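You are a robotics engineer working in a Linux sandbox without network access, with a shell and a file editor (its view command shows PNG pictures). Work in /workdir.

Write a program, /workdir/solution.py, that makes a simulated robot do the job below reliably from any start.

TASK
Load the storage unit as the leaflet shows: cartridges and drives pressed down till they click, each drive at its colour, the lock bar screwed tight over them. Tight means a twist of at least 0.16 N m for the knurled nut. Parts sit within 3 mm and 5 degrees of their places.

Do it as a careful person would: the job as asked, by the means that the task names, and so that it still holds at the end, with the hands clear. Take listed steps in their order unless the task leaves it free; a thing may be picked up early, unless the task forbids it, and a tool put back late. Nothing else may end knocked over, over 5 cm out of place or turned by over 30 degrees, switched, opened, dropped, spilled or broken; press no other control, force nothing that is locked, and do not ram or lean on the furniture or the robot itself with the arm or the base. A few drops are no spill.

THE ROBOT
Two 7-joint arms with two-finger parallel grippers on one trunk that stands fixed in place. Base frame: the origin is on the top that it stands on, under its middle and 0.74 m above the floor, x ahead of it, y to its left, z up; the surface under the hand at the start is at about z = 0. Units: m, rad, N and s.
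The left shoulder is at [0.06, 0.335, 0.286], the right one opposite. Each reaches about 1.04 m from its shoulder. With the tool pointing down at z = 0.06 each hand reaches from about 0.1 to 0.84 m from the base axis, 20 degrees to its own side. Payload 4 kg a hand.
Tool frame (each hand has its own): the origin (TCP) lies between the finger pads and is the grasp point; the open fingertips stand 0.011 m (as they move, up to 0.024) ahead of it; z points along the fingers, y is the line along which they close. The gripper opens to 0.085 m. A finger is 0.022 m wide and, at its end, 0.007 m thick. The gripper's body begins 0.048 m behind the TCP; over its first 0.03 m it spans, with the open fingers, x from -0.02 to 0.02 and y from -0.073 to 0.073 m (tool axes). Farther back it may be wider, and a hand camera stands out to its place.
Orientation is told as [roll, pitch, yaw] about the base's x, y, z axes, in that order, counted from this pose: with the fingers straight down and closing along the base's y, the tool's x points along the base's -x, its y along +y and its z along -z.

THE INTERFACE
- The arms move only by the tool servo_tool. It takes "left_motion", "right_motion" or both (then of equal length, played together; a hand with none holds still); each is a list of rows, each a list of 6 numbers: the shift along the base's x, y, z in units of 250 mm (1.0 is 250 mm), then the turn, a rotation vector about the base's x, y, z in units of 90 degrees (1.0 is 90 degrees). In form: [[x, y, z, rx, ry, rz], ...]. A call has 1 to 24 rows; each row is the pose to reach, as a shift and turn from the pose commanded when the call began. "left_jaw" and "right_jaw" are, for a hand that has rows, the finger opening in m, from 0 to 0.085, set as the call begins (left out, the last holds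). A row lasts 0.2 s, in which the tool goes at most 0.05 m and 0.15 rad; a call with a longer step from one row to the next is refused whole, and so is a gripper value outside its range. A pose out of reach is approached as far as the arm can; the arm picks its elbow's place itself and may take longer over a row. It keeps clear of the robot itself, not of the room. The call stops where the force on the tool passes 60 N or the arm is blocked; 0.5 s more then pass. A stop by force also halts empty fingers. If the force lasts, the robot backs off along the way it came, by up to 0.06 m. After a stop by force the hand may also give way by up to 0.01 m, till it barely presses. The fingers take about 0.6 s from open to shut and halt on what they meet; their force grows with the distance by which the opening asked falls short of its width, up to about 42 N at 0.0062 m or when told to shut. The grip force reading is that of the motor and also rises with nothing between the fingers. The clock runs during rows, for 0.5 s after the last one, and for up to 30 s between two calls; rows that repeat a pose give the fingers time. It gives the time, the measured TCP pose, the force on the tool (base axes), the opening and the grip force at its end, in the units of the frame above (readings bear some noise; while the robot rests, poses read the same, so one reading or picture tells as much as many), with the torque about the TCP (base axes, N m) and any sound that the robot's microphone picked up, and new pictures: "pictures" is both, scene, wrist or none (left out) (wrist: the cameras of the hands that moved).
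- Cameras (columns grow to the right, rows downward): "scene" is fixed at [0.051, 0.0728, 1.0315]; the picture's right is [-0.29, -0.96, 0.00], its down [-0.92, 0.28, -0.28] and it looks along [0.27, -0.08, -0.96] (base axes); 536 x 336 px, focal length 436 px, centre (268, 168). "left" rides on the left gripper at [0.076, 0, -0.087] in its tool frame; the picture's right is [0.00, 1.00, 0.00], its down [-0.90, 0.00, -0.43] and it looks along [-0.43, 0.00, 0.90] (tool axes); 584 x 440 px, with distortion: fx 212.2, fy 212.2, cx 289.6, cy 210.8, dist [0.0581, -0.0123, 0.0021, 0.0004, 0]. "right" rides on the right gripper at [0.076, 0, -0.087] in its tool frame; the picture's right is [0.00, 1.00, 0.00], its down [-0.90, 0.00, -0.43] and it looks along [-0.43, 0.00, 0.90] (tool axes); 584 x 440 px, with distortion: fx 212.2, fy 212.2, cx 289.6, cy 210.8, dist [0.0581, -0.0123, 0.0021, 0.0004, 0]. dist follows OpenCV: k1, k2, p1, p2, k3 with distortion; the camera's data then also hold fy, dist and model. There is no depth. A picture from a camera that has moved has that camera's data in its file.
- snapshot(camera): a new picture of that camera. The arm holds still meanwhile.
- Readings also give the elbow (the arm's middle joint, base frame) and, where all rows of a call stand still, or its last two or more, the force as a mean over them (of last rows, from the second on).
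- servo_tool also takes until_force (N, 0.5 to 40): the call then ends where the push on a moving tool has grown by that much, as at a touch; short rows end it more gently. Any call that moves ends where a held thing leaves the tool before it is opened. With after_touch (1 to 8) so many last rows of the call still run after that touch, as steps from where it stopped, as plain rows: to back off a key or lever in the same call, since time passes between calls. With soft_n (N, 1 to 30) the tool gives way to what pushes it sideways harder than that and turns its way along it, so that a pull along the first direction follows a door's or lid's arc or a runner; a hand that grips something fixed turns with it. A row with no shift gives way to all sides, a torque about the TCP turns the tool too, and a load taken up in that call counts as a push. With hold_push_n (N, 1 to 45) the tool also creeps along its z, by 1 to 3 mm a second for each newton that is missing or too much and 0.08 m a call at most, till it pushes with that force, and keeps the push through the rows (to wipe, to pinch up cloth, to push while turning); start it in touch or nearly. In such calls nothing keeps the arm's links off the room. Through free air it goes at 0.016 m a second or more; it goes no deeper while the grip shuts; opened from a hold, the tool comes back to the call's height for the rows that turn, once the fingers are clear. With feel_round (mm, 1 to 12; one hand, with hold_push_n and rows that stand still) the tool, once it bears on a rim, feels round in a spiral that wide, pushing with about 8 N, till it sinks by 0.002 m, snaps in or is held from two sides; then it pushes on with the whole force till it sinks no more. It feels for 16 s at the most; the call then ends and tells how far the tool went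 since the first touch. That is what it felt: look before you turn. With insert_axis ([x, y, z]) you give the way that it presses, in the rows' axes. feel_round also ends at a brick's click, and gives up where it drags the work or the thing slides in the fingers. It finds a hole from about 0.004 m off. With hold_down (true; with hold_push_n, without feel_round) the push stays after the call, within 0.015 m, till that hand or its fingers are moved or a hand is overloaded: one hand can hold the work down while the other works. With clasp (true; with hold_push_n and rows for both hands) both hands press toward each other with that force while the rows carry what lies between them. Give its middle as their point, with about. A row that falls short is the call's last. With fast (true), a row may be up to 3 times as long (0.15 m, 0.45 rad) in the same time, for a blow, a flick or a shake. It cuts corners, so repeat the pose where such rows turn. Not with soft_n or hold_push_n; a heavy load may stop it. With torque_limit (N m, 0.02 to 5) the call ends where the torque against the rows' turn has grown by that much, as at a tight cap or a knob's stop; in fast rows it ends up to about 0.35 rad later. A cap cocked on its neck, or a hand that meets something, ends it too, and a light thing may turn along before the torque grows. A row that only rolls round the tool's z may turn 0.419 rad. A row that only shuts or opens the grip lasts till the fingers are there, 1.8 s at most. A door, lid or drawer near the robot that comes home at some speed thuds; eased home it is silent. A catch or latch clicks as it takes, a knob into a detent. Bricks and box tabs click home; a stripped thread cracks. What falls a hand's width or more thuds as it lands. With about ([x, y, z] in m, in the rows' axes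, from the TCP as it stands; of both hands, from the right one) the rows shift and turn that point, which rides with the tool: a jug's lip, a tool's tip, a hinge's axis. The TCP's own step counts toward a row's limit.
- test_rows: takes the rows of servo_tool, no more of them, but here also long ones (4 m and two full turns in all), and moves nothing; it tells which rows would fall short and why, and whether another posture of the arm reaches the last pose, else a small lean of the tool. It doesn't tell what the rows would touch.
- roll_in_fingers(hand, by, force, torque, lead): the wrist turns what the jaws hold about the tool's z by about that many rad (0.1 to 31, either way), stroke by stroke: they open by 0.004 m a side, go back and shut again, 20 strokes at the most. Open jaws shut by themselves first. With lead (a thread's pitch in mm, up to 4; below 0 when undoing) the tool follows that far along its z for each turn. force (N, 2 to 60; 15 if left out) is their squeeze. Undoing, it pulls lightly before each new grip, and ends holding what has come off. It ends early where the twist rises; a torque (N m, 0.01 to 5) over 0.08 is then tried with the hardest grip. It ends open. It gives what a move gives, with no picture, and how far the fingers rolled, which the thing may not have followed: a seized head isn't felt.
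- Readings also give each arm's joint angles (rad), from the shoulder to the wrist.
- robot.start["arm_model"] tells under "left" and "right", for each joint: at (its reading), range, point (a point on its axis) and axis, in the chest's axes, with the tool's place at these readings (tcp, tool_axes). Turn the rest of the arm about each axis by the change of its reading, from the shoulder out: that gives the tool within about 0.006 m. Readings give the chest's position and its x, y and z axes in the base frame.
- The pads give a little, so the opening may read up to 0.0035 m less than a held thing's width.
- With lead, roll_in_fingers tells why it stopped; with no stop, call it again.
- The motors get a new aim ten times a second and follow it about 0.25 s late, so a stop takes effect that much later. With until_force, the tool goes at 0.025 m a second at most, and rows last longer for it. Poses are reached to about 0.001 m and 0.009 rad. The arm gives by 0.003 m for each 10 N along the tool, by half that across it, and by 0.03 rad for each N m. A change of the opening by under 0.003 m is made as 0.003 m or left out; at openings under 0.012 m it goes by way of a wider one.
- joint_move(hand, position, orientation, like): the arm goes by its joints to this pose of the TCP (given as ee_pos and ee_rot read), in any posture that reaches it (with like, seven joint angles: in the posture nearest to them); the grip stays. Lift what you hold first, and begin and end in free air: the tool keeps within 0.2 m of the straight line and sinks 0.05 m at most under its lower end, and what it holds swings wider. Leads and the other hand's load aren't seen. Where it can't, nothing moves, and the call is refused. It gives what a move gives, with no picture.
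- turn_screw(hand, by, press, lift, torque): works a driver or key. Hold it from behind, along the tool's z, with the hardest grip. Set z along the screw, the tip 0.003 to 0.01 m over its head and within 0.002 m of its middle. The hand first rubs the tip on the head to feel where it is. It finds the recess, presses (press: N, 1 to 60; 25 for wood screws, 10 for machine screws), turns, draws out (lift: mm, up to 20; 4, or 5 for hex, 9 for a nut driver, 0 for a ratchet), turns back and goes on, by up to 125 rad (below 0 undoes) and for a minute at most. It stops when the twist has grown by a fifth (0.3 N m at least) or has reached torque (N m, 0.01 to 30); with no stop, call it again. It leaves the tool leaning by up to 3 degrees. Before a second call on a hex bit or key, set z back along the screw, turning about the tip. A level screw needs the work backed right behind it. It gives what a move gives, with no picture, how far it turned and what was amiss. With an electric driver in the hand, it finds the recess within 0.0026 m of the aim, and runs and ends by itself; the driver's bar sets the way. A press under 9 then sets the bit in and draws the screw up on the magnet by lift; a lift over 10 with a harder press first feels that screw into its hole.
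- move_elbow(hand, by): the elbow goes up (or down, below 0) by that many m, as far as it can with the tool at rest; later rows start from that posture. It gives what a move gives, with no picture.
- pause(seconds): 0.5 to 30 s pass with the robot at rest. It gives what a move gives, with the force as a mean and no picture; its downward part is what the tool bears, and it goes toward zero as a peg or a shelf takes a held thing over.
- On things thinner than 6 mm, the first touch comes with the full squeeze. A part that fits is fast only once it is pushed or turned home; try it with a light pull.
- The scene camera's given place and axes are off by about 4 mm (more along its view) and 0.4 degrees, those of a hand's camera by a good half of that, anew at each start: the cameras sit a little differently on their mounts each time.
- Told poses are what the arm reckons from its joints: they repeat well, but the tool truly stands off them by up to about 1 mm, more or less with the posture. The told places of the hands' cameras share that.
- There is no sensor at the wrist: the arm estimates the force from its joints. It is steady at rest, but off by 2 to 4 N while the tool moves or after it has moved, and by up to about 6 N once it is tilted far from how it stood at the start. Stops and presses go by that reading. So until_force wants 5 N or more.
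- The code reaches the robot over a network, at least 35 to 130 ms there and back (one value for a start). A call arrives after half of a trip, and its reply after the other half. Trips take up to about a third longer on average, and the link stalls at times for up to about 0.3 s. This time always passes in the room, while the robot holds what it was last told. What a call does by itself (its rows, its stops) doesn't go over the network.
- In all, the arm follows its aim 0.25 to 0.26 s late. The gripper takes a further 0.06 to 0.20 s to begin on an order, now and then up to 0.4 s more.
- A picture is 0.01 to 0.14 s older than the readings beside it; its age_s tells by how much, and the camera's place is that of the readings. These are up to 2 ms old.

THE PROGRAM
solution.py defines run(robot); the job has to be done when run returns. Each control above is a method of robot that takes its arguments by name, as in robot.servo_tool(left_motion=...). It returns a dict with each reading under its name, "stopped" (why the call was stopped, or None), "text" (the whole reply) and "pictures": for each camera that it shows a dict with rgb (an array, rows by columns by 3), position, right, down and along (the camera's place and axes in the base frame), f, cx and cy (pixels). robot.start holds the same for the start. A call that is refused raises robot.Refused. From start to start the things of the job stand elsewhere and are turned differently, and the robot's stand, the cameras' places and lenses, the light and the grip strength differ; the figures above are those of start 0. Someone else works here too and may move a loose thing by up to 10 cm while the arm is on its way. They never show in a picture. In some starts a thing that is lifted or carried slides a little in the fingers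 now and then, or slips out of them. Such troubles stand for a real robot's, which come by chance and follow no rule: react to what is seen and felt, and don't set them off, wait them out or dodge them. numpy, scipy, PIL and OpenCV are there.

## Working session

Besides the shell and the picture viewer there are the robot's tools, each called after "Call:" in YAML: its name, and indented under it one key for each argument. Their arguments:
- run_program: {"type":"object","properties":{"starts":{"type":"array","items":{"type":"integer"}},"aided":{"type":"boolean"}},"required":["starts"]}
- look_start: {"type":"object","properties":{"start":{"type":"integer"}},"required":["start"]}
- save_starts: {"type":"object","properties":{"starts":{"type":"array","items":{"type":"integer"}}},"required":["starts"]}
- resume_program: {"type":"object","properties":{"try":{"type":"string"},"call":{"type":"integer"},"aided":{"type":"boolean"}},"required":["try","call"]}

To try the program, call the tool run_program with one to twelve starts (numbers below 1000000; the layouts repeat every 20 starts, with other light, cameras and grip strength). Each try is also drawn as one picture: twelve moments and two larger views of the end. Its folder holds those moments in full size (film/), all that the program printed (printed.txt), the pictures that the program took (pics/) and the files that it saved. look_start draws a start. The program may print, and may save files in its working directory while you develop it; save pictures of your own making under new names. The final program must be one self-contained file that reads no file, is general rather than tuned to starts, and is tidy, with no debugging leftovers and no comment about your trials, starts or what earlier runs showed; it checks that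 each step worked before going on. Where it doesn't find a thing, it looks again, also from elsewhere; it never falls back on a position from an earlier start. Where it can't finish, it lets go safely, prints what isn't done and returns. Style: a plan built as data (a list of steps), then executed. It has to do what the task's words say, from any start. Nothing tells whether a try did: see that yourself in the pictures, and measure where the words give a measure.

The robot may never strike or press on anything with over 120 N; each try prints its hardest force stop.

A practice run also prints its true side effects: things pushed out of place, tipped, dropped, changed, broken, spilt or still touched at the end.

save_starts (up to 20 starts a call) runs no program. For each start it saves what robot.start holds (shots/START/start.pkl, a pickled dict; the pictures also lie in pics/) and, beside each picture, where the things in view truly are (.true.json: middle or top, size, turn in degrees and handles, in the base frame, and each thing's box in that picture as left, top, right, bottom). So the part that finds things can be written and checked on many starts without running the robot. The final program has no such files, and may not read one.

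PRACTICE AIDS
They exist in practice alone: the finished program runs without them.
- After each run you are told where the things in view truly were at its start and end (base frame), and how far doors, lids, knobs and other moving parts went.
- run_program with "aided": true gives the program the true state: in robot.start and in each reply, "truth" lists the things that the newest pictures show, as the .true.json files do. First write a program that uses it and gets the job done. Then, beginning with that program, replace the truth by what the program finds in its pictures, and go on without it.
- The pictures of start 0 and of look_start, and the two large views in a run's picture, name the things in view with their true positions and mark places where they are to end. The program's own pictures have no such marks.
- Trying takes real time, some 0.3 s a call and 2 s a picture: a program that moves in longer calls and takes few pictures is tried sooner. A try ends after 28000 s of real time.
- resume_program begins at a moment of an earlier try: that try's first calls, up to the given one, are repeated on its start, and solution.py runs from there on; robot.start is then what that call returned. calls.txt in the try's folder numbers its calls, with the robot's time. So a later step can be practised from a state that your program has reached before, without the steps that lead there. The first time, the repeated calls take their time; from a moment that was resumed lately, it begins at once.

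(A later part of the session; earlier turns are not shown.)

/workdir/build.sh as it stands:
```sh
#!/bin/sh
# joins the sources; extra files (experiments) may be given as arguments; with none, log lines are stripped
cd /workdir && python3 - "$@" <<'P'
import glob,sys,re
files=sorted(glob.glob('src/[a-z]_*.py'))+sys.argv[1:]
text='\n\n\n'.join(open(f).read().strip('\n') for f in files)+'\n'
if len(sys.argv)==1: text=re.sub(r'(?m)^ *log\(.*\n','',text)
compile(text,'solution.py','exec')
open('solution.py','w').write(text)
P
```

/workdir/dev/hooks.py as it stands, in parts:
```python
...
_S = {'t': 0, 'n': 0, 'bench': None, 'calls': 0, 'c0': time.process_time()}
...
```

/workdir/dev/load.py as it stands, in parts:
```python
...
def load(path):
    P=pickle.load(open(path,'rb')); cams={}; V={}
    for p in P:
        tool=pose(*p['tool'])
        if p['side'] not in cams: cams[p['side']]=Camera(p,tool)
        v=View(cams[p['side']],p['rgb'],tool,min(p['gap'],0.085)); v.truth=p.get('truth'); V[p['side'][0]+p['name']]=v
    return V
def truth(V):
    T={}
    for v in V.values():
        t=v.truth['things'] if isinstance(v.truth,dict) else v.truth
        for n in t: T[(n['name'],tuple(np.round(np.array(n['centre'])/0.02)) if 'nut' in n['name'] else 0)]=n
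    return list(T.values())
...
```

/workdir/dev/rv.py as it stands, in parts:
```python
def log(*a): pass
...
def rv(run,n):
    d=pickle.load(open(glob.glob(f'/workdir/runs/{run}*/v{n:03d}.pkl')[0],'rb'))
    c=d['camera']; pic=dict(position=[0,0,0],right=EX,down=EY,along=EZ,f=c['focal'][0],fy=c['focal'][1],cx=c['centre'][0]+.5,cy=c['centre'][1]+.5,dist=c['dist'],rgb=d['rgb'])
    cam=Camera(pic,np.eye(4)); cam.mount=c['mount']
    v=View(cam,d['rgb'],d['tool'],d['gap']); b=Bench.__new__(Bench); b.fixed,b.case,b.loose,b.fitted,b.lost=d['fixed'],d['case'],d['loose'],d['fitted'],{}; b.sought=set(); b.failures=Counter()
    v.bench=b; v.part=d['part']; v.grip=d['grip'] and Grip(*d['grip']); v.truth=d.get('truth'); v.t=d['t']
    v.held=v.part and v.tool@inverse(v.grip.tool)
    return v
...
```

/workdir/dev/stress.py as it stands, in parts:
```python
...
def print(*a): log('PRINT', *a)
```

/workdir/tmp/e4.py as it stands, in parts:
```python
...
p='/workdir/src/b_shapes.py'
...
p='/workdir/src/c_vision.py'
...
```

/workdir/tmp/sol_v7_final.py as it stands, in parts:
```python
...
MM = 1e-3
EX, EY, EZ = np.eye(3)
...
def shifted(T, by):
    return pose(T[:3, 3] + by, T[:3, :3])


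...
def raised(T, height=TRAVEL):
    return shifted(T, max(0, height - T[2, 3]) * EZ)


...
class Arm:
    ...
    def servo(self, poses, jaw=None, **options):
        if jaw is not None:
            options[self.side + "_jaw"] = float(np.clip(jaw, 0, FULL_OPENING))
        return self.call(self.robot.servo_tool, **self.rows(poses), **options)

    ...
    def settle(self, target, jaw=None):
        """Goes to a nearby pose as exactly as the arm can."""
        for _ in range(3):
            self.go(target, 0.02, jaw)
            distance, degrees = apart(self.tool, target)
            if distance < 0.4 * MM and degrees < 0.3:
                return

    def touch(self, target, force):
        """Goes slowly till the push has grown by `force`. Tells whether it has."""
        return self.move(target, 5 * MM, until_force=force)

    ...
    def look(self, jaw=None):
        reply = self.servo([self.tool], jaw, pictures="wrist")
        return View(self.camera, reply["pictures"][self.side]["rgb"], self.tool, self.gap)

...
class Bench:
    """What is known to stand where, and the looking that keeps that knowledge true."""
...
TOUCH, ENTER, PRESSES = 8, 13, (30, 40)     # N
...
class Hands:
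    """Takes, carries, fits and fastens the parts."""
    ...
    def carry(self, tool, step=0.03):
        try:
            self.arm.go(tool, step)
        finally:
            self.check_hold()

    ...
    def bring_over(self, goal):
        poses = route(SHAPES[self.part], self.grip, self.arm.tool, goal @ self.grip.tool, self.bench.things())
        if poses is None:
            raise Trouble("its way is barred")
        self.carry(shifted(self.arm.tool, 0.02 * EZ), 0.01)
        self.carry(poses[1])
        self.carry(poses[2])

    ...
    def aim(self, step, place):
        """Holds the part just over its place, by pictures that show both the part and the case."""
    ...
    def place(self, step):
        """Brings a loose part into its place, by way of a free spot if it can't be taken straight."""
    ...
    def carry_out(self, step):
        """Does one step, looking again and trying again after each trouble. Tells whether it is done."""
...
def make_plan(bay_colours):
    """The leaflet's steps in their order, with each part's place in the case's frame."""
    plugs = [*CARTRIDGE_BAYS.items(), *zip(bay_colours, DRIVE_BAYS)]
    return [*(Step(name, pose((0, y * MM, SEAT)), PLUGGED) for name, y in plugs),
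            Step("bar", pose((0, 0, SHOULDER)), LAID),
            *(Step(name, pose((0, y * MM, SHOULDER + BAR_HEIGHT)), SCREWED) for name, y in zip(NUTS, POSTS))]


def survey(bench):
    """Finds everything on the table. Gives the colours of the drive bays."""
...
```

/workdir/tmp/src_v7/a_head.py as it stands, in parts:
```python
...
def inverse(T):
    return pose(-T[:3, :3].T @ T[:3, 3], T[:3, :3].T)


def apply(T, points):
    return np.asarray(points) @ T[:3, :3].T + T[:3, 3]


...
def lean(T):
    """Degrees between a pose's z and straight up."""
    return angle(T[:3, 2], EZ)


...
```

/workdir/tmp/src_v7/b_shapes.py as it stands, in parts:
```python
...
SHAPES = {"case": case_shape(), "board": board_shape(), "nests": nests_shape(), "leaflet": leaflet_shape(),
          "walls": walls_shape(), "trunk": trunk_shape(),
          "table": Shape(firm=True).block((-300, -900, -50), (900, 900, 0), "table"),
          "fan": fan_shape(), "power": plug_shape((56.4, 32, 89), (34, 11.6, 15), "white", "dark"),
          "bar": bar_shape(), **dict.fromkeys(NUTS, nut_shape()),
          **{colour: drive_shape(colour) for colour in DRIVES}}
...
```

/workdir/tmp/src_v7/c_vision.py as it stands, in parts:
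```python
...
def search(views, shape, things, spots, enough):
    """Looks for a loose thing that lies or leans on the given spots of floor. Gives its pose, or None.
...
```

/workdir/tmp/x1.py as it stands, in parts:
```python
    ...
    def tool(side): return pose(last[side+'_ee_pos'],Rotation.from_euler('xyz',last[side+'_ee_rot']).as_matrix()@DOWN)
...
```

View /workdir/tmp/a.png

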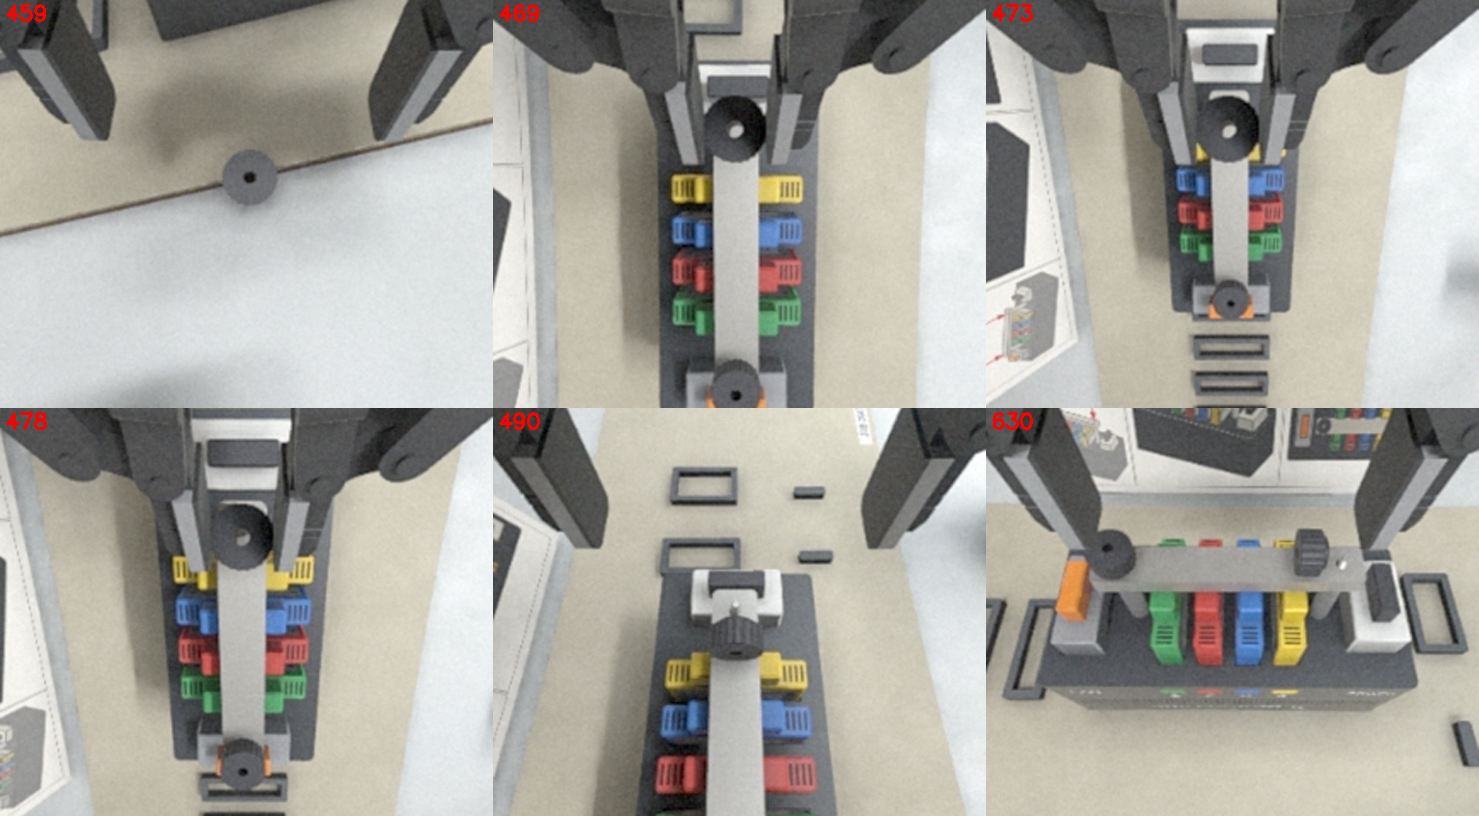

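```bash
cd /workdir; sed -n 1,300p src/c_vision.py
```

```text
# ---------------------------------------------------------------- vision

class Camera:
    """A hand camera: its lens, and its place on the tool, which is measured on the case."""

    def __init__(self, picture, tool):
        told = pose(picture["position"], np.c_[picture["right"], picture["down"], picture["along"]])
        self.mount = inverse(tool) @ told
        self.mount[:3, :3] = Rotation.from_matrix(self.mount[:3, :3]).as_matrix()
        self.focal = np.array([picture["f"], picture.get("fy", picture["f"])])
        self.centre = np.array([picture["cx"], picture["cy"]]) - 0.5
        self.dist = np.array(picture.get("dist", np.zeros(5)), float)
        self.size = np.array(picture["rgb"].shape[1::-1])
        # Searches work on maps of half the picture's size, without its distortion.
        self.lens = np.r_[np.c_[np.diag(self.focal), self.centre] / 2, [EZ]]
        u, v = np.meshgrid(*[np.arange(n // 2) + 0.5 for n in self.size])
        self.rays = np.dstack([u, v, np.ones_like(u)]) @ np.linalg.inv(self.lens).T

    def project(self, points):
        depth = np.maximum(points[..., 2], 1e-3)
        x, y = np.clip(points[..., 0] / depth, -2, 2), np.clip(points[..., 1] / depth, -2, 2)
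        k1, k2, p1, p2, k3 = self.dist.tolist()
        r2 = x * x + y * y
        gain = 1 + r2 * (k1 + r2 * (k2 + r2 * k3))
        bent = np.stack([x * gain + 2 * p1 * x * y + p2 * (r2 + 2 * x * x),
                         y * gain + p1 * (r2 + 2 * y * y) + 2 * p2 * x * y], -1)
        return bent * self.focal + self.centre


def ramp(x, zero, one):
    return np.clip((x - zero) / (one - zero), 0, 1)


HUES = {"red": -31, "orange": -57, "yellow": -83, "green": -168, "blue": 121}      # degrees


def memberships(rgb, board, colours):
    """How well each pixel fits each of some colours (0 to 1), judged against the board's own colour."""
    r, g, b = np.moveaxis(np.log((rgb + 8) / (board + 8)), -1, 0)
    light, blue, red = (r + g + b) / 3, b - (r + g) / 2, r - g
    drab = ramp(np.abs(red + 0.03), 0.22, 0.13) * ramp(np.abs(blue - 0.1), 0.3, 0.2)
    neutral, black = drab * ramp(blue, 0.02, 0.06), drab * ramp(light, -0.8, -1.1)
    dark, glare = np.maximum(black, neutral * ramp(light, -0.1, -0.3)), ramp(rgb.min(-1), 235, 250)
    found = {"dark": dark, "speck": dark, "grey": np.max([black, neutral, glare], axis=0),
             "white": np.maximum(neutral * ramp(light, -0.9, -0.6), glare)}
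    tint = red + 0.06 + 1j * (blue - 0.17)
    vivid = ramp(np.abs(tint), 0.28, 0.45) * ramp(light, -1.7, -1.35)
    for name in HUES.keys() & set(colours):
        found[name] = vivid * ramp(np.abs(np.angle(tint / np.exp(1j * np.radians(HUES[name])), deg=True)), 16, 10)
    return np.stack([found[name] for name in colours])


def blurred(image, sigma):
    return cv2.GaussianBlur(image, (0, 0), sigma)


def grown(mask, pixels):
    return cv2.dilate(mask.astype(np.uint8), np.ones((2 * pixels + 1,) * 2, np.uint8)) > 0


class View:
    """A picture together with the pose of the hand that took it."""

    def __init__(self, camera, rgb, tool, opening):
        self.camera, self.tool, self.opening = camera, tool, opening
        self.rgb = np.asarray(rgb, np.float32)
        self.hand = (gripper_shape(opening), tool)

    @property
    def eye(self):
        return self.tool @ self.camera.mount

    def project(self, points):
        return self.camera.project(apply(inverse(self.eye), points))

    def sample(self, pixels):
        pixels = pixels.astype(np.float32)
        return cv2.remap(self.rgb, pixels[..., 0], pixels[..., 1], cv2.INTER_CUBIC, borderMode=cv2.BORDER_REPLICATE)

    def shrunk(self, image):
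        """A full-size image as a map."""
        u, v = np.moveaxis(self.camera.project(self.camera.rays).astype(np.float32), -1, 0)
        return cv2.remap(blurred(image, 0.7), u, v, cv2.INTER_LINEAR, borderMode=cv2.BORDER_REPLICATE)

    def expected(self, things):
        """Maps of the depth and the colour of the known things. Outside the picture the depth is 0."""
        rays = self.camera.rays.reshape(-1, 3) @ self.eye[:3, :3].T
        depth, colour = np.full(len(rays), 9, np.float32), np.zeros(len(rays), int)
        for shape, T in things + [self.hand]:
            origin, local = apply(inverse(T), self.eye[:3, 3]), rays @ T[:3, :3]
            hit = np.flatnonzero(ray_depth(origin, local, np.array([[shape.low, shape.high]]), MM)[0] < depth)
            depths = ray_depth(origin, local[hit], shape.boxes, MM / 2)
            colour[hit] = np.where(depths.min(0) < depth[hit], np.take(shape.colours, depths.argmin(0)), colour[hit])
            depth[hit] = np.minimum(depth[hit], depths.min(0))
        pixels = self.camera.project(self.camera.rays)
        inside = np.pad(((pixels > 0) & (pixels < self.camera.size - 1)).all(-1)[1:-1, 1:-1], 1)
        return depth.reshape(inside.shape) * inside, colour.reshape(inside.shape) * inside

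    def board_colour(self, behind):
        """The colour of the board; if its place isn't known yet, that of the most beige of the bright pixels."""
        small, on_board = self.shrunk(self.rgb), behind == COLOURS.index("board")
        if on_board.sum() > 200:
            return np.median(small[on_board], axis=0)
        bright = small[small.mean(-1) > np.percentile(small.mean(-1), 55)]
        blueness = bright[:, 2] / (bright[:, :2].mean(1) + 1)
        return np.median(bright[blueness < np.percentile(blueness, 35)], axis=0)

    def new_colours(self, behind, colours):
        """Per colour a map of what speaks for (+1) or against (-1) a new thing of it."""
        small = self.shrunk(self.rgb)
        maps = 2 * memberships(small, self.board_colour(behind), colours) - 1
        light = small.mean(-1) + 8
        stands_out = ramp(np.abs(np.log(light / cv2.medianBlur(light.clip(0, 255).astype(np.uint8), 61))), 0.12, 0.3)
        filled = cv2.morphologyEx(light, cv2.MORPH_CLOSE, cv2.getStructuringElement(cv2.MORPH_ELLIPSE, (21, 21)))
        unknown, on_table = grown(behind == 0, 3), grown(behind == COLOURS.index("table"), 1)
        for i, name in enumerate(colours):
            if name in HUES:
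                most = np.where(grown(behind == COLOURS.index(name), 1), 0, np.where(unknown, 0.6, 1))
            else:
                unlike = {"white": ["dark"], "speck": ["white"]}.get(name, []) + ["board", "table"]
                most = 1.0 - (unknown | grown(~np.isin(behind, [COLOURS.index(other) for other in unlike]), 1))
            if name in ("grey", "white"):
                most = np.where(on_table, most * stands_out, most)
            if name == "speck":
                most *= ramp(filled / light, 1.3, 1.8)
            maps[i] = np.minimum(maps[i], most)
        return maps.astype(np.float32)

    def new_edges(self, depth):
        """A map of the edges that no known thing accounts for: cosine and sine of twice their angle, strength."""
        smooth = blurred(self.rgb, 0.8)
        doubled = -((cv2.Sobel(smooth, -1, 1, 0) + 1j * cv2.Sobel(smooth, -1, 0, 1)) ** 2).sum(-1)
        ridges = cv2.Canny(smooth.astype(np.uint8), 10, 10, L2gradient=True) > 0
        strength, phase = ridges * ramp(np.abs(doubled) ** 0.5, 15, 45), np.angle(doubled)
        field = np.dstack([np.cos(phase) * strength, np.sin(phase) * strength, strength])
        known = np.abs(cv2.Laplacian(1 / (depth + 0.01), -1)) > 0.01
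        return self.shrunk(field.astype(np.float32)) * ~known[..., None]

    def edge_points(self, shape, T, things):
        """The points and tangents of the edges that this picture should show."""
        eye = apply(inverse(T), self.eye[:3, 3])
        edges = shape.edges
        sight = unit(eye - edges[:, :3])
        facing = np.sort([(edges[:, 6:9] * sight).sum(1), (edges[:, 9:12] * sight).sum(1)], axis=0)
        edges = edges[(facing[1] > 0.04) & ((facing[0] < 0) | (facing[0] > 0.1))]
        for foot, top, radius, solid in shape.cylinders:
            towards = (eye - foot) * (1, 1, 0)
            if np.linalg.norm(towards) > 1.5 * radius:
                for s in (1, -1):
                    out = turn(EZ, s * np.degrees(np.arccos(radius / np.linalg.norm(towards)))) @ unit(towards)
                    line = np.linspace(foot, top, 7)[1:-1] + radius * out
                    edges = np.vstack([edges, np.c_[line, np.tile([*EZ, *out, *out, solid], (5, 1))]])
        own = edges[:, 12] == np.arange(len(shape.boxes))[:, None]
        seen = (own | (ray_depth(edges[:, :3], eye - edges[:, :3], shape.boxes, -MM / 4) > 1)).all(0)
        points, tangents = apply(T, edges[seen, :3]), edges[seen, 3:6] @ T[:3, :3].T
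        pixels = self.project(points)
        seen = ((pixels > 6) & (pixels < self.camera.size - 6)).all(1)
        camera = self.eye[:3, 3]
        clear = points + 3 * MM * unit(camera - points)
        for other, at in things + [self.hand]:
            start, eye = (clear - at[:3, 3]) @ at[:3, :3], (camera - at[:3, 3]) @ at[:3, :3]
            span = np.vstack([start, eye])
            between = ((other.boxes[:, 0] < span.max(0) + MM) & (other.boxes[:, 1] > span.min(0) - MM)).all(1)
            if between.any():
                seen &= (ray_depth(start, eye - start, other.boxes[between], MM / 2) > 1).all(0)
        return points[seen], tangents[seen]

    def edge_offsets(self, points, tangents, reach):
        """For each edge point: its normal in the picture, the way to the edge along it, and its contrast."""
        pixels = self.project(points)
        along = unit(self.project(points + MM * tangents) - pixels)
        normals = along[:, ::-1] * (-1, 1)
        steps = np.arange(-reach - 1, reach + 1.01, 0.25)
        line = pixels[:, None] + steps[:, None] * normals[:, None]
        profile = sum(self.sample(line + k * along[:, None]) for k in (-1, 0, 1)) / 3
        slope, steps = np.linalg.norm(profile[:, 4:] - profile[:, :-4], axis=2), steps[3:-3]
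        before, here, after = slope[:, :-2], slope[:, 1:-1], slope[:, 2:]
        peaks = (here >= before) & (here > after)
        best = (peaks * np.sqrt(here) * np.exp(-0.5 * (steps / (0.7 * reach)) ** 2)).argmax(1)
        before, here, after, peak = (v[np.arange(len(points)), best] for v in (before, here, after, peaks))
        offsets = steps[best] + np.clip(0.125 * (before - after) / (before - 2 * here + after - 1e-6), -0.2, 0.2)
        return normals, offsets, here * peak


FREE = np.array([8 * MM] * 3 + [0.15] * 3)
LEANING = np.array([8 * MM, 8 * MM, 0.2 * MM, 0.15, 0.15, 0.15])
UPRIGHT = np.array([8 * MM] * 3 + [1e-5, 1e-5, 0.15])
RESTING = np.array([8 * MM, 8 * MM, 1e-5, 1e-5, 1e-5, 0.15])


def fit(views, shape, T, things, slack, axes=np.eye(3), reaches=(4, 3, 2, 1.5, 1.5), calibrate=False):
    """Moves a pose till the thing's edges lie on the pictures' edges.

    `slack` is how far it may be off along and about `axes`. With `calibrate` the camera's
    place on the tool is fitted too. Gives the pose and the share of edges that were found.
    """
    frame = np.kron(np.eye(2), axes)
    stiffness = np.diag(1 / np.r_[slack, [4 * MM] * 3, [0.01] * 3 if calibrate else [1.0] * 3] ** 2)
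    moved, support = np.zeros(12), 0.0
    for reach in reaches:
        rows, offsets, contrasts, about = [], [], [], apply(T, shape.middle)
        for view in views:
            points, tangents = view.edge_points(shape, T, things)
            if len(points):
                normals, offset, contrast = view.edge_offsets(points, tangents, reach)
                pixels = view.project(points)
                pull = np.stack([((view.project(points + 1e-5 * e) - pixels) * normals).sum(1) / 1e-5
                                 for e in np.eye(3)], 1)
                on_thing = np.c_[pull, np.cross(points - about, pull)] @ frame
                on_eye = -np.c_[pull, np.cross(points - view.eye[:3, 3], pull)] @ np.kron(np.eye(2), view.tool[:3, :3])
                rows.append(np.c_[on_thing, on_eye * calibrate])
                offsets.append(offset)
                contrasts.append(contrast)
        if sum(map(len, rows)) < 15:
            return T, 0.0
        rows, offsets, contrasts = np.vstack(rows), np.concatenate(offsets), np.concatenate(contrasts)
        trust, step = ramp(contrasts, 5, 25), np.zeros(12)
        for _ in range(4):
            weights = trust / (1 + ((offsets - rows @ step) / (0.3 * reach)) ** 2)
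            step = np.linalg.solve(rows.T * weights @ rows + stiffness, rows.T * weights @ offsets - stiffness @ moved)
        moved += step
        T = twisted(T, frame @ step[:6], about)
        if calibrate:
            camera = views[0].camera
            camera.mount = twisted(camera.mount, step[6:], camera.mount[:3, 3])
        support = np.mean((contrasts > 8) & (np.abs(offsets - rows @ step) < 0.9))
    return T, support


def best_fit(views, shape, starts, things, slack, **options):
    """Of the fits from several starting poses, the one that finds most edges."""
    return max((fit(views, shape, T, things, slack, **options) for T in starts), key=lambda f: f[1])


CHANCE = np.random.default_rng(0)
EDGE_WEIGHT = 3.5


class Clues:
    """Scores poses of a thing by how well its colours and edges match what is new in some pictures."""

    def __init__(self, views, shape, things):
        self.shape, self.views = shape, views
        self.skin = shape.skin.astype(np.float32)
        palette, self.tones = np.unique(shape.skin[:, 7].astype(int), return_inverse=True)
        self.edges = shape.edges[::1 + len(shape.edges) // 130].astype(np.float32)
        self.depths, behind = zip(*(view.expected(things) for view in views))
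        self.colours = [view.new_colours(known, [COLOURS[i] for i in palette]) for view, known in zip(views, behind)]
        self.fields = [view.new_edges(depth) for view, depth in zip(views, self.depths)]
        self.lenses = [view.camera.lens @ inverse(view.eye)[:3] for view in views]
        self.spread_maps = {}

    def spread_out(self, index, spread):
        """One picture's maps, with colours and edges reaching `spread` pixels farther, for rough poses."""
        if (index, spread) not in self.spread_maps:
            reach, sigma = np.ones((2 * (spread // 2) + 1,) * 2), 0.6 + spread / 2
            colours = np.array([blurred(cv2.dilate(m, reach), 0.6 + spread / 3) for m in self.colours[index]])
            cosines, sines, strength = cv2.split(blurred(self.fields[index], sigma) * 5 * float(np.hypot(sigma, 0.5)))
            strength = np.maximum(strength, 1)
            self.spread_maps[index, spread] = colours, cosines / strength, sines / strength
        return self.spread_maps[index, spread]

    def mapped(self, index, poses, points, weight=1):
        """Points (or directions, with weight 0) of a thing in these poses, in a map's homogeneous coordinates."""
        rows = (self.lenses[index] @ poses).transpose(1, 0, 2).reshape(-1, 4).astype(np.float32)
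        return (rows[:, :3] @ points.T + weight * rows[:, 3:]).reshape(3, len(poses), -1)

    def sighted(self, index, poses, points):
        """Where the points of a thing in these poses fall on a map, and whether known things leave them in sight."""
        x, y, z = self.mapped(index, poses, points)
        depth, z = self.depths[index], np.maximum(z, 0.02)
        u, v, (rows, columns) = x / z, y / z, depth.shape
        cells = v.astype(np.int32).clip(0, rows - 1) * columns + u.astype(np.int32).clip(0, columns - 1)
        return cells, z < depth.take(cells) + 6 * MM, u, v

    def facing(self, index, poses, points, normals):
        eyes = np.einsum("pij,pi->pj", poses[:, :3, :3], self.views[index].eye[:3, 3] - poses[:, :3, 3])
        distances = np.linalg.norm(eyes - self.shape.middle, axis=1, keepdims=True)
        return np.float32(np.c_[eyes, -np.ones(len(eyes))] / distances) @ np.c_[normals, (points * normals).sum(1)].T

    def painted(self, index, poses, spread):
        """For each point of the skin: how its colour matches, and how much of it shows."""
        skin, colours = self.skin, self.spread_out(index, spread)[0]
        cells, shown, _, _ = self.sighted(index, poses, skin[:, :3])
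        areas = np.maximum(self.facing(index, poses, skin[:, :3], skin[:, 3:6]), 0) * shown * skin[:, 6]
        return colours.take(cells + self.tones.astype(np.int32) * colours[0].size), areas

    def outlined(self, index, poses, spread):
        """For each point of the edges: how well the picture has an edge there that runs the same way."""
        points, (_, cosines, sines) = self.edges[:, :3], self.spread_out(index, spread)
        cells, shown, u, v = self.sighted(index, poses, points)
        dx, dy, dz = self.mapped(index, poses, self.edges[:, 3:6], 0)
        shown &= np.maximum(*(self.facing(index, poses, points, self.edges[:, i:i + 3]) for i in (6, 9))) > 0.1
        du, dv = dx - u * dz, dy - v * dz
        along = cosines.take(cells) * (du * du - dv * dv) + sines.take(cells) * 2 * du * dv
        return shown * along / (du * du + dv * dv + 400)

    def __call__(self, poses, spread=0):
        total = np.zeros(len(poses))
        for index, first in itertools.product(range(len(self.views)), range(0, len(poses), 100)):
```

```bash
cd /workdir; export OMP_NUM_THREADS=1 OPENBLAS_NUM_THREADS=1; cat > tmp/q4.py <<'E'
exec(open('/workdir/dev/rv.py').read())
def true_nut(truth,p):
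    t=truth['things'] if isinstance(truth,dict) else truth
    c=[x for x in t or [] if 'nut' in x['name']]
    return min(c,key=lambda x:np.linalg.norm(np.array(x['centre'])-p)) if c else None
rows=[]
for run in sorted(glob.glob('/workdir/runs/0[12][0-9]_start*')):
    r=os.path.basename(run)
    if r[:3] not in ('013','019','020','026'): continue
    last=None
    ns=sorted({int(m) for m in __import__('re').findall(r' p(\d+) hold nut',open(run+'/log.txt').read())})
    for n in ns:
        d=pickle.load(open(f'{run}/v{n:03d}.pkl','rb'))
        if not d.get('truth') or not d['part']: continue
        held=d['tool']@inverse(d['grip'][0]); mid=apply(held,SHAPES['nut 1'].middle); x=true_nut(d['truth'],mid)
        if x is None: continue
        rows.append((r,n,(mid-x['centre'])*1e3,lean(held),x['tilt'],held[2,3]))
print(x)
pickle.dump(rows,open('/workdir/tmp/nuthold.pkl','wb'))
low=[r for r in rows if abs(r[5]-0.158)<0.003]
print(len(rows),len(low)); e=np.array([r[2] for r in low]); print(e.mean(0),e.std(0),np.abs(e).max(0))
for r in low:
    if np.linalg.norm(r[2][:2])>1.5 or r[4]>3: print(r[0],r[1],r[2].round(1),round(r[3],1),r[4])
E
python3 tmp/q4.py
```

```text
{'name': 'knurled nut', 'centre': [0.305, -0.14, 0.165], 'size': [0.024, 0.024, 0.014], 'yaw': -111.0, 'tilt': 1, 'foot_top_z': [0.158, 0.172]}
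228 104
[ 0.076 -0.06   0.111] [0.467 1.    1.095] [1.663 4.15  4.989]
013_start62 64 [-0.4 -0.1  0.9] 0.1 4
013_start63 62 [-0.7  1.9 -0.7] 0.1 2
013_start68 72 [ 0.2 -2.1 -1. ] 0.1 2
013_start74 65 [ 1.7 -0.3  0.5] 0.3 2
013_start75 65 [-0.6  0.1 -0.2] 0.2 6
019_start157 134 [-0.7  2.   0.4] 0.3 1
019_start158 133 [ 0.9 -1.5  1. ] 0.3 1
019_start161 149 [-0.1 -3.1  5. ] 0.2 1
019_start161 150 [ 0.  -4.1  3.7] 0.3 5
019_start161 151 [ 0.3 -2.8  3.5] 0.3 3
020_start164 61 [ 0.1  1.9 -1.1] 0.3 0
020_start164 66 [ 0.   1.7 -2. ] 0.2 2
020_start164 67 [ 0.5  2.  -2.5] 0.1 1
020_start172 77 [ 1.6 -0.3  0.4] 0.3 2
020_start175 63 [ 0.4 -0.3  2.9] 0.1 7
026_start202 148 [0.3 2.2 0.8] 0.3 2
026_start202 149 [0.3 1.6 0.9] 0.6 0
026_start207 192 [ 0.2  1.8 -0.5] 0.2 1
```

```bash
cd /workdir; export OMP_NUM_THREADS=1 OPENBLAS_NUM_THREADS=1; cat > tmp/q5.py <<'E'
exec(open('/workdir/dev/rv.py').read())
import re
def true_nut(truth,p):
    t=truth['things'] if isinstance(truth,dict) else truth
    c=[x for x in t or [] if 'nut' in x['name']]
    return min(c,key=lambda x:np.linalg.norm(np.array(x['centre'])-p)) if c else None
seqs=[]
for run in sorted(glob.glob('/workdir/runs/0[12][0-9]_start*')):
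    r=os.path.basename(run)
    if r[:3] not in ('012','013','015','019','020','026'): continue
    cur=None
    for l in open(run+'/log.txt'):
        if re.search(r' move nut',l): cur=dict(run=r,fit=' fit ' in l,views=[],low=[],line=l.strip()); seqs.append(cur)
        elif ' move ' in l: cur=None
        elif cur is not None:
            m=re.search(r' p(\d+) hold nut',l)
            if m: cur['views'].append(int(m.group(1)))
            m=re.search(r' (lowered|felt) \[(.*?)\]',l)
            if m: cur['low'].append((m.group(1),[float(x) for x in m.group(2).split()]))
out=[]
for s in seqs:
    if not s['fit'] or not s['views'] or not s['low']: continue
    es=[]
    for n in s['views']:
        d=pickle.load(open(f"/workdir/runs/{s['run']}/v{n:03d}.pkl",'rb'))
        if not d.get('truth'): break
        held=d['tool']@inverse(d['grip'][0]); mid=apply(held,SHAPES['nut 1'].middle); x=true_nut(d['truth'],mid)
        if x is None: break
        es.append((*(d['tool'][:3,:3].T@(mid-x['centre'])*1e3),lean(held),x['tilt']))
    else:
        s['e']=np.array(es); out.append(s)
pickle.dump(out,open('/workdir/tmp/nutseq.pkl','wb'))
A=np.array([s['e'][0] for s in out]); B=np.array([s['e'][-1] for s in out])
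print(len(out)); print('planned',A.mean(0),A.std(0),np.abs(A).max(0)); print('fitted ',B.mean(0),B.std(0),np.abs(B).max(0))
for s,a,b in zip(out,A,B):
    if max(abs(a[0]),abs(b[0]))>1.4 or max(abs(a[2]),abs(b[2]))>1.9 or a[4]>6 or len(s['low'])>1: print(s['run'],s['views'][0],a.round(1),b.round(1),[(k[0],v[2]) for k,v in s['low']])
L=np.array([s['low'][-1][1][2] for s in out]); print(np.sort(L).round(1))
E
python3 tmp/q5.py
```

```text
61
planned [-0.131 -0.188  0.544  0.227  0.738] [0.702 0.498 0.551 0.095 0.99 ] [2.204 1.776 1.707 0.436 7.   ]
fitted  [-0.096 -0.164 -0.2    0.231  1.098] [0.794 0.434 0.747 0.125 1.02 ] [2.523 1.588 2.67  0.575 7.   ]
019_start153 124 [-1.7  0.1 -0.1  0.2  1. ] [-0.1 -0.3 -0.2  0.4  0. ] [('l', 148.0)]
019_start157 133 [ 0.9 -0.3  0.3  0.2  0. ] [ 2.  -0.7 -0.4  0.3  1. ] [('l', 148.4)]
019_start158 132 [ 0.5 -1.1  0.7  0.3  1. ] [ 1.5 -0.9 -1.   0.3  1. ] [('l', 148.1)]
019_start161 148 [ 0.  -0.1  0.3  0.1  0. ] [ 0.9  0.2 -1.9  0.2  2. ] [('l', 148.1)]
020_start164 60 [-0.  -0.7  1.   0.2  1. ] [-1.9 -0.2  1.1  0.3  0. ] [('l', 146.9)]
020_start164 65 [-0.8  0.   1.3  0.2  1. ] [-2.5 -0.5  1.9  0.1  1. ] [('l', 145.4)]
020_start166 67 [-0.7 -0.7  0.5  0.1  1. ] [-1.6 -0.1  0.9  0.2  2. ] [('l', 146.1)]
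020_start168 78 [-0.9  0.2  0.9  0.2  1. ] [ 0.  -0.3 -0.9  0.1  1. ] [('l', 149.1), ('f', 148.9)]
020_start171 66 [2.2 0.4 0.2 0.4 1. ] [ 0.5  0.9 -1.5  0.6  2. ] [('l', 148.3)]
020_start175 62 [ 0.3  0.3 -1.7  0.3  7. ] [ 1.2  0.4 -2.7  0.1  7. ] [('l', 150.0), ('f', 149.0)]
026_start202 146 [1.2 0.1 1.  0.2 1. ] [ 1.6  0.3 -0.9  0.6  0. ] [('l', 148.0)]
026_start211 102 [-1.8  0.3  0.8  0.3  1. ] [-0.8  0.6  0.4  0.2  1. ] [('l', 147.6)]
[145.4 146.1 146.2 146.6 146.6 146.7 146.9 146.9 146.9 146.9 146.9 146.9 146.9 147.  147.  147.  147.  147.1 147.2 147.2 147.2 147.2 147.2 147.3 147.4 147.4 147.4 147.5 147.5 147.6 147.6 147.6 147.6
 147.7 147.7 147.8 147.8 147.8 147.9 147.9 147.9 148.  148.  148.  148.  148.  148.1 148.1 148.1 148.1 148.1 148.3 148.3 148.3 148.3 148.4 148.5 148.8 148.9 148.9 149. ]
```

```bash
cd /workdir; cat > dev/nutfeel.py <<'E'
# dev only: what feel_round reports for a nut lowered at known offsets
def _nut(p):
    t = _S['truth']; t = t['things'] if isinstance(t, dict) else t
    x = min((x for x in t if 'nut' in x['name']), key=lambda x: np.linalg.norm(np.array(x['centre']) - p))
    return np.array(x['centre']), x['tilt']
def run(robot):
    warnings.filterwarnings("ignore", "Gimbal lock")
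    rng = np.random.default_rng(int(robot.start['pictures']['scene']['rgb'].astype(int).sum()))
    hands = Hands(Bench(robot)); bench = hands.bench
    plan = make_plan(survey(bench)); hands.carry_out(plan[6]); step = plan[7]
    def trial(step, goal):
        arm = hands.arm; place = inverse(bench.case) @ goal
        hands.bring_over(goal)
        for off in (0, 2, 3, 4, 5, 6.5, 0, 3, 4, 5):
            hands.aim(step, place); over = arm.tool
            a = rng.uniform(0, 6.28); d = off * MM * np.array([np.cos(a), np.sin(a), 0])
            arm.settle(shifted(over, d))
            bottom = shifted(bench.case @ place, d - 3 * MM * EZ) @ hands.grip.tool
            arm.touch(bottom, ENTER); z1 = hands.held[2, 3]; p1 = arm.tool[:3, 3]
            arm.look(); c1, t1 = _nut(hands.held[:3, 3]); stud = apply(bench.case, place[:3, 3]); t0 = _S['t']
            r = arm.servo([arm.tool] * 3, hold_push_n=10, feel_round=3, insert_axis=[0, 0, -1]); t = _S['t'] - t0
            z2 = hands.held[2, 3]; p2 = arm.tool[:3, 3]
            arm.look(); c2, t2 = _nut(hands.held[:3, 3])
            extra = {k: v for k, v in r.items() if not re.match(r'left|right|t$|text|pictures|truth|chest', k)}
            log('TRIAL', off, d[:2] * 1e3, 'z', z1 * 1e3, z2 * 1e3, 'moved', (p2 - p1)[:2] * 1e3, 'true', (c1 - stud) * 1e3, t1, (c2 - stud) * 1e3, t2, t, extra)
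            log('TEXT', ' | '.join(l for l in r['text'].splitlines() if not re.match(r'left|right|t:|chest|truth', l)))
            hands.carry(raised(arm.tool, over[2, 3]), 0.01)
        raise SystemError
    hands.insert = trial
    try: hands.place(step)
    except SystemError: pass
import re
E
./build.sh dev/hooks.py dev/nutfeel.py
```

```text
(no output)
```

Call:
run_program:
  starts: [215,190,164]
  aided: true

```text
start 215: the program crashed; ended at 309 s after 168 calls; force stops 0; side effects: store nut1 is still touched; picture: runs/030_start215/film.png
truly, at the start (base frame, m): lock bar middle [0.28, -0.35, 0.02], turned -90.0 degrees; green drive caddy middle [0.355, 0.086, 0.064], turned -90.0 degrees; red drive caddy middle [0.355, 0.19, 0.064], turned -90.0 degrees; blue drive caddy middle [0.355, 0.034, 0.064], turned -90.0 degrees; yellow drive caddy middle [0.355, 0.138, 0.064], turned -90.0 degrees; fan cartridge middle [0.446, -0.334, 0.058], turned 142.0 degrees; power cartridge middle [0.399, -0.458, 0.022], turned 6.0 degrees; knurled nut middle [0.19, -0.048, 0.011], turned 91.0 degrees; knurled nut middle [0.238, -0.273, 0.013], turned 163.0 degrees; storage unit leaflet middle [0.63, -0.13, 0.133], turned -90.0 degrees; storage case middle [0.355, -0.13, 0.078], turned -90.0 degrees; beige job board middle [0.355, -0.13, 0.008], turned -90.0 degrees
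truly, at the end (base frame, m): lock bar middle [0.358, -0.118, 0.16], turned -88.0 degrees; green drive caddy middle [0.355, 0.086, 0.064], turned -90.0 degrees; red drive caddy middle [0.355, 0.19, 0.064], turned -90.0 degrees; blue drive caddy middle [0.355, 0.034, 0.064], turned -90.0 degrees; yellow drive caddy middle [0.355, 0.138, 0.064], turned -90.0 degrees; fan cartridge middle [0.446, -0.334, 0.058], turned 142.0 degrees; power cartridge middle [0.398, -0.458, 0.022], turned -13.0 degrees; knurled nut middle [0.19, -0.048, 0.011], turned 92.0 degrees; knurled nut middle [0.356, -0.064, 0.191], turned 55.0 degrees; storage case middle [0.357, -0.104, 0.102], turned -88.0 degrees; beige job board middle [0.355, -0.13, 0.008], turned -90.0 degrees; storage unit leaflet middle [0.63, -0.13, 0.133], turned -90.0 degrees
Traceback (most recent call last):
  File "solution.py", line 2107, in run
    try: hands.place(step)
         ~~~~~~~~~~~^^^^^^
  File "solution.py", line 1863, in place
    return self.insert(step, move.goal)
           ~~~~~~~~~~~^^^^^^^^^^^^^^^^^
  File "solution.py", line 2092, in trial
    hands.aim(step, place); over = arm.tool
    ~~~~~~~~~^^^^^^^^^^^^^
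  File "solution.py", line 1825, in aim
    self.bring_over(bench.case @ place)
    ~~~~~~~~~~~~~~~^^^^^^^^^^^^^^^^^^^^
  File "solution.py", line 1761, in bring_over
    self.carry(shifted(self.arm.tool, 0.02 * EZ), 0.01)
    ~~~~~~~~~~^^^^^^^^^^^^^^^^^^^^^^^^^^^^^^^^^^^^^^^^^
  File "solution.py", line 1690, in carry
    self.arm.go(tool, step)
    ~~~~~~~~~~~^^^^^^^^^^^^
  File "solution.py", line 1133, in go
    raise Trouble(f"the {self.side} hand was stopped on its way")
<run_path>.Trouble: the right hand was stopped on its way

start 190: the program ran to its end; ended at 534 s after 314 calls; force stops 0; side effects: store nut0 is still touched; picture: runs/030_start190/film.png
truly, at the start (base frame, m): lock bar middle [0.28, -0.25, 0.02], turned -90.0 degrees; green drive caddy middle [0.355, 0.186, 0.064], turned -90.0 degrees; red drive caddy middle [0.355, 0.29, 0.064], turned -90.0 degrees; blue drive caddy middle [0.355, 0.134, 0.064], turned -90.0 degrees; yellow drive caddy middle [0.355, 0.238, 0.064], turned -90.0 degrees; fan cartridge middle [0.461, -0.177, 0.019], turned 94.0 degrees; power cartridge middle [0.39, -0.3, 0.058], turned -90.0 degrees; knurled nut middle [0.231, 0.0, 0.013], turned 133.0 degrees; knurled nut middle [0.212, -0.062, 0.013], turned 63.0 degrees; storage case middle [0.355, -0.03, 0.078], turned -90.0 degrees; storage unit leaflet middle [0.631, -0.058, 0.133], turned -90.0 degrees; beige job board middle [0.355, -0.03, 0.008], turned -90.0 degrees
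truly, at the end (base frame, m): lock bar middle [0.355, -0.02, 0.138], turned -88.0 degrees; green drive caddy middle [0.355, 0.186, 0.064], turned -90.0 degrees; red drive caddy middle [0.355, 0.29, 0.064], turned -90.0 degrees; blue drive caddy middle [0.355, 0.134, 0.064], turned -90.0 degrees; yellow drive caddy middle [0.355, 0.238, 0.064], turned -90.0 degrees; fan cartridge middle [0.461, -0.177, 0.019], turned 89.0 degrees; power cartridge middle [0.39, -0.3, 0.058], turned -90.0 degrees; knurled nut middle [0.353, 0.039, 0.163], turned 159.0 degrees; knurled nut middle [0.212, -0.062, 0.013], turned 63.0 degrees; storage case middle [0.355, -0.019, 0.078], turned -88.0 degrees; beige job board middle [0.355, -0.03, 0.008], turned -90.0 degrees; storage unit leaflet middle [0.631, -0.058, 0.133], turned -90.0 degrees

start 164: the program crashed; ended at 534 s after 320 calls; force stops 0; side effects: store nut0 is still touched; picture: runs/030_start164/film.png
truly, at the start (base frame, m): lock bar middle [0.28, -0.25, 0.02], turned -90.0 degrees; green drive caddy middle [0.355, 0.186, 0.064], turned -90.0 degrees; red drive caddy middle [0.355, 0.29, 0.064], turned -90.0 degrees; blue drive caddy middle [0.355, 0.134, 0.064], turned -90.0 degrees; yellow drive caddy middle [0.355, 0.238, 0.064], turned -90.0 degrees; fan cartridge middle [0.452, -0.133, 0.019], turned 70.0 degrees; power cartridge middle [0.39, -0.3, 0.058], turned -90.0 degrees; knurled nut middle [0.115, -0.023, 0.007], turned -165.0 degrees; knurled nut middle [0.23, 0.242, 0.013], turned -23.0 degrees; storage case middle [0.355, -0.03, 0.078], turned -90.0 degrees; storage unit leaflet middle [0.631, -0.008, 0.133], turned -90.0 degrees; beige job board middle [0.355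, -0.03, 0.008], turned -90.0 degrees
truly, at the end (base frame, m): lock bar middle [0.35, -0.013, 0.138], turned -87.0 degrees; green drive caddy middle [0.355, 0.186, 0.064], turned -90.0 degrees; red drive caddy middle [0.355, 0.29, 0.064], turned -90.0 degrees; blue drive caddy middle [0.355, 0.134, 0.064], turned -90.0 degrees; yellow drive caddy middle [0.355, 0.238, 0.064], turned -90.0 degrees; fan cartridge middle [0.452, -0.133, 0.019], turned 73.0 degrees; power cartridge middle [0.39, -0.3, 0.058], turned -90.0 degrees; knurled nut middle [0.35, 0.036, 0.174], turned 162.0 degrees; knurled nut middle [0.23, 0.242, 0.013], turned -23.0 degrees; storage case middle [0.351, -0.013, 0.078], turned -87.0 degrees; beige job board middle [0.355, -0.03, 0.008], turned -90.0 degrees; storage unit leaflet middle [0.631, -0.008, 0.133], turned -90.0 degrees
Traceback (most recent call last):
  File "solution.py", line 2107, in run
    try: hands.place(step)
         ~~~~~~~~~~~^^^^^^
  File "solution.py", line 1863, in place
    return self.insert(step, move.goal)
           ~~~~~~~~~~~^^^^^^^^^^^^^^^^^
  File "solution.py", line 2104, in trial
    hands.carry(raised(arm.tool, over[2, 3]), 0.01)
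    ~~~~~~~~~~~^^^^^^^^^^^^^^^^^^^^^^^^^^^^^^^^^^^^
  File "solution.py", line 1690, in carry
    self.arm.go(tool, step)
    ~~~~~~~~~~~^^^^^^^^^^^^
  File "solution.py", line 1133, in go
    raise Trouble(f"the {self.side} hand was stopped on its way")
<run_path>.Trouble: the left hand was stopped on its way
```

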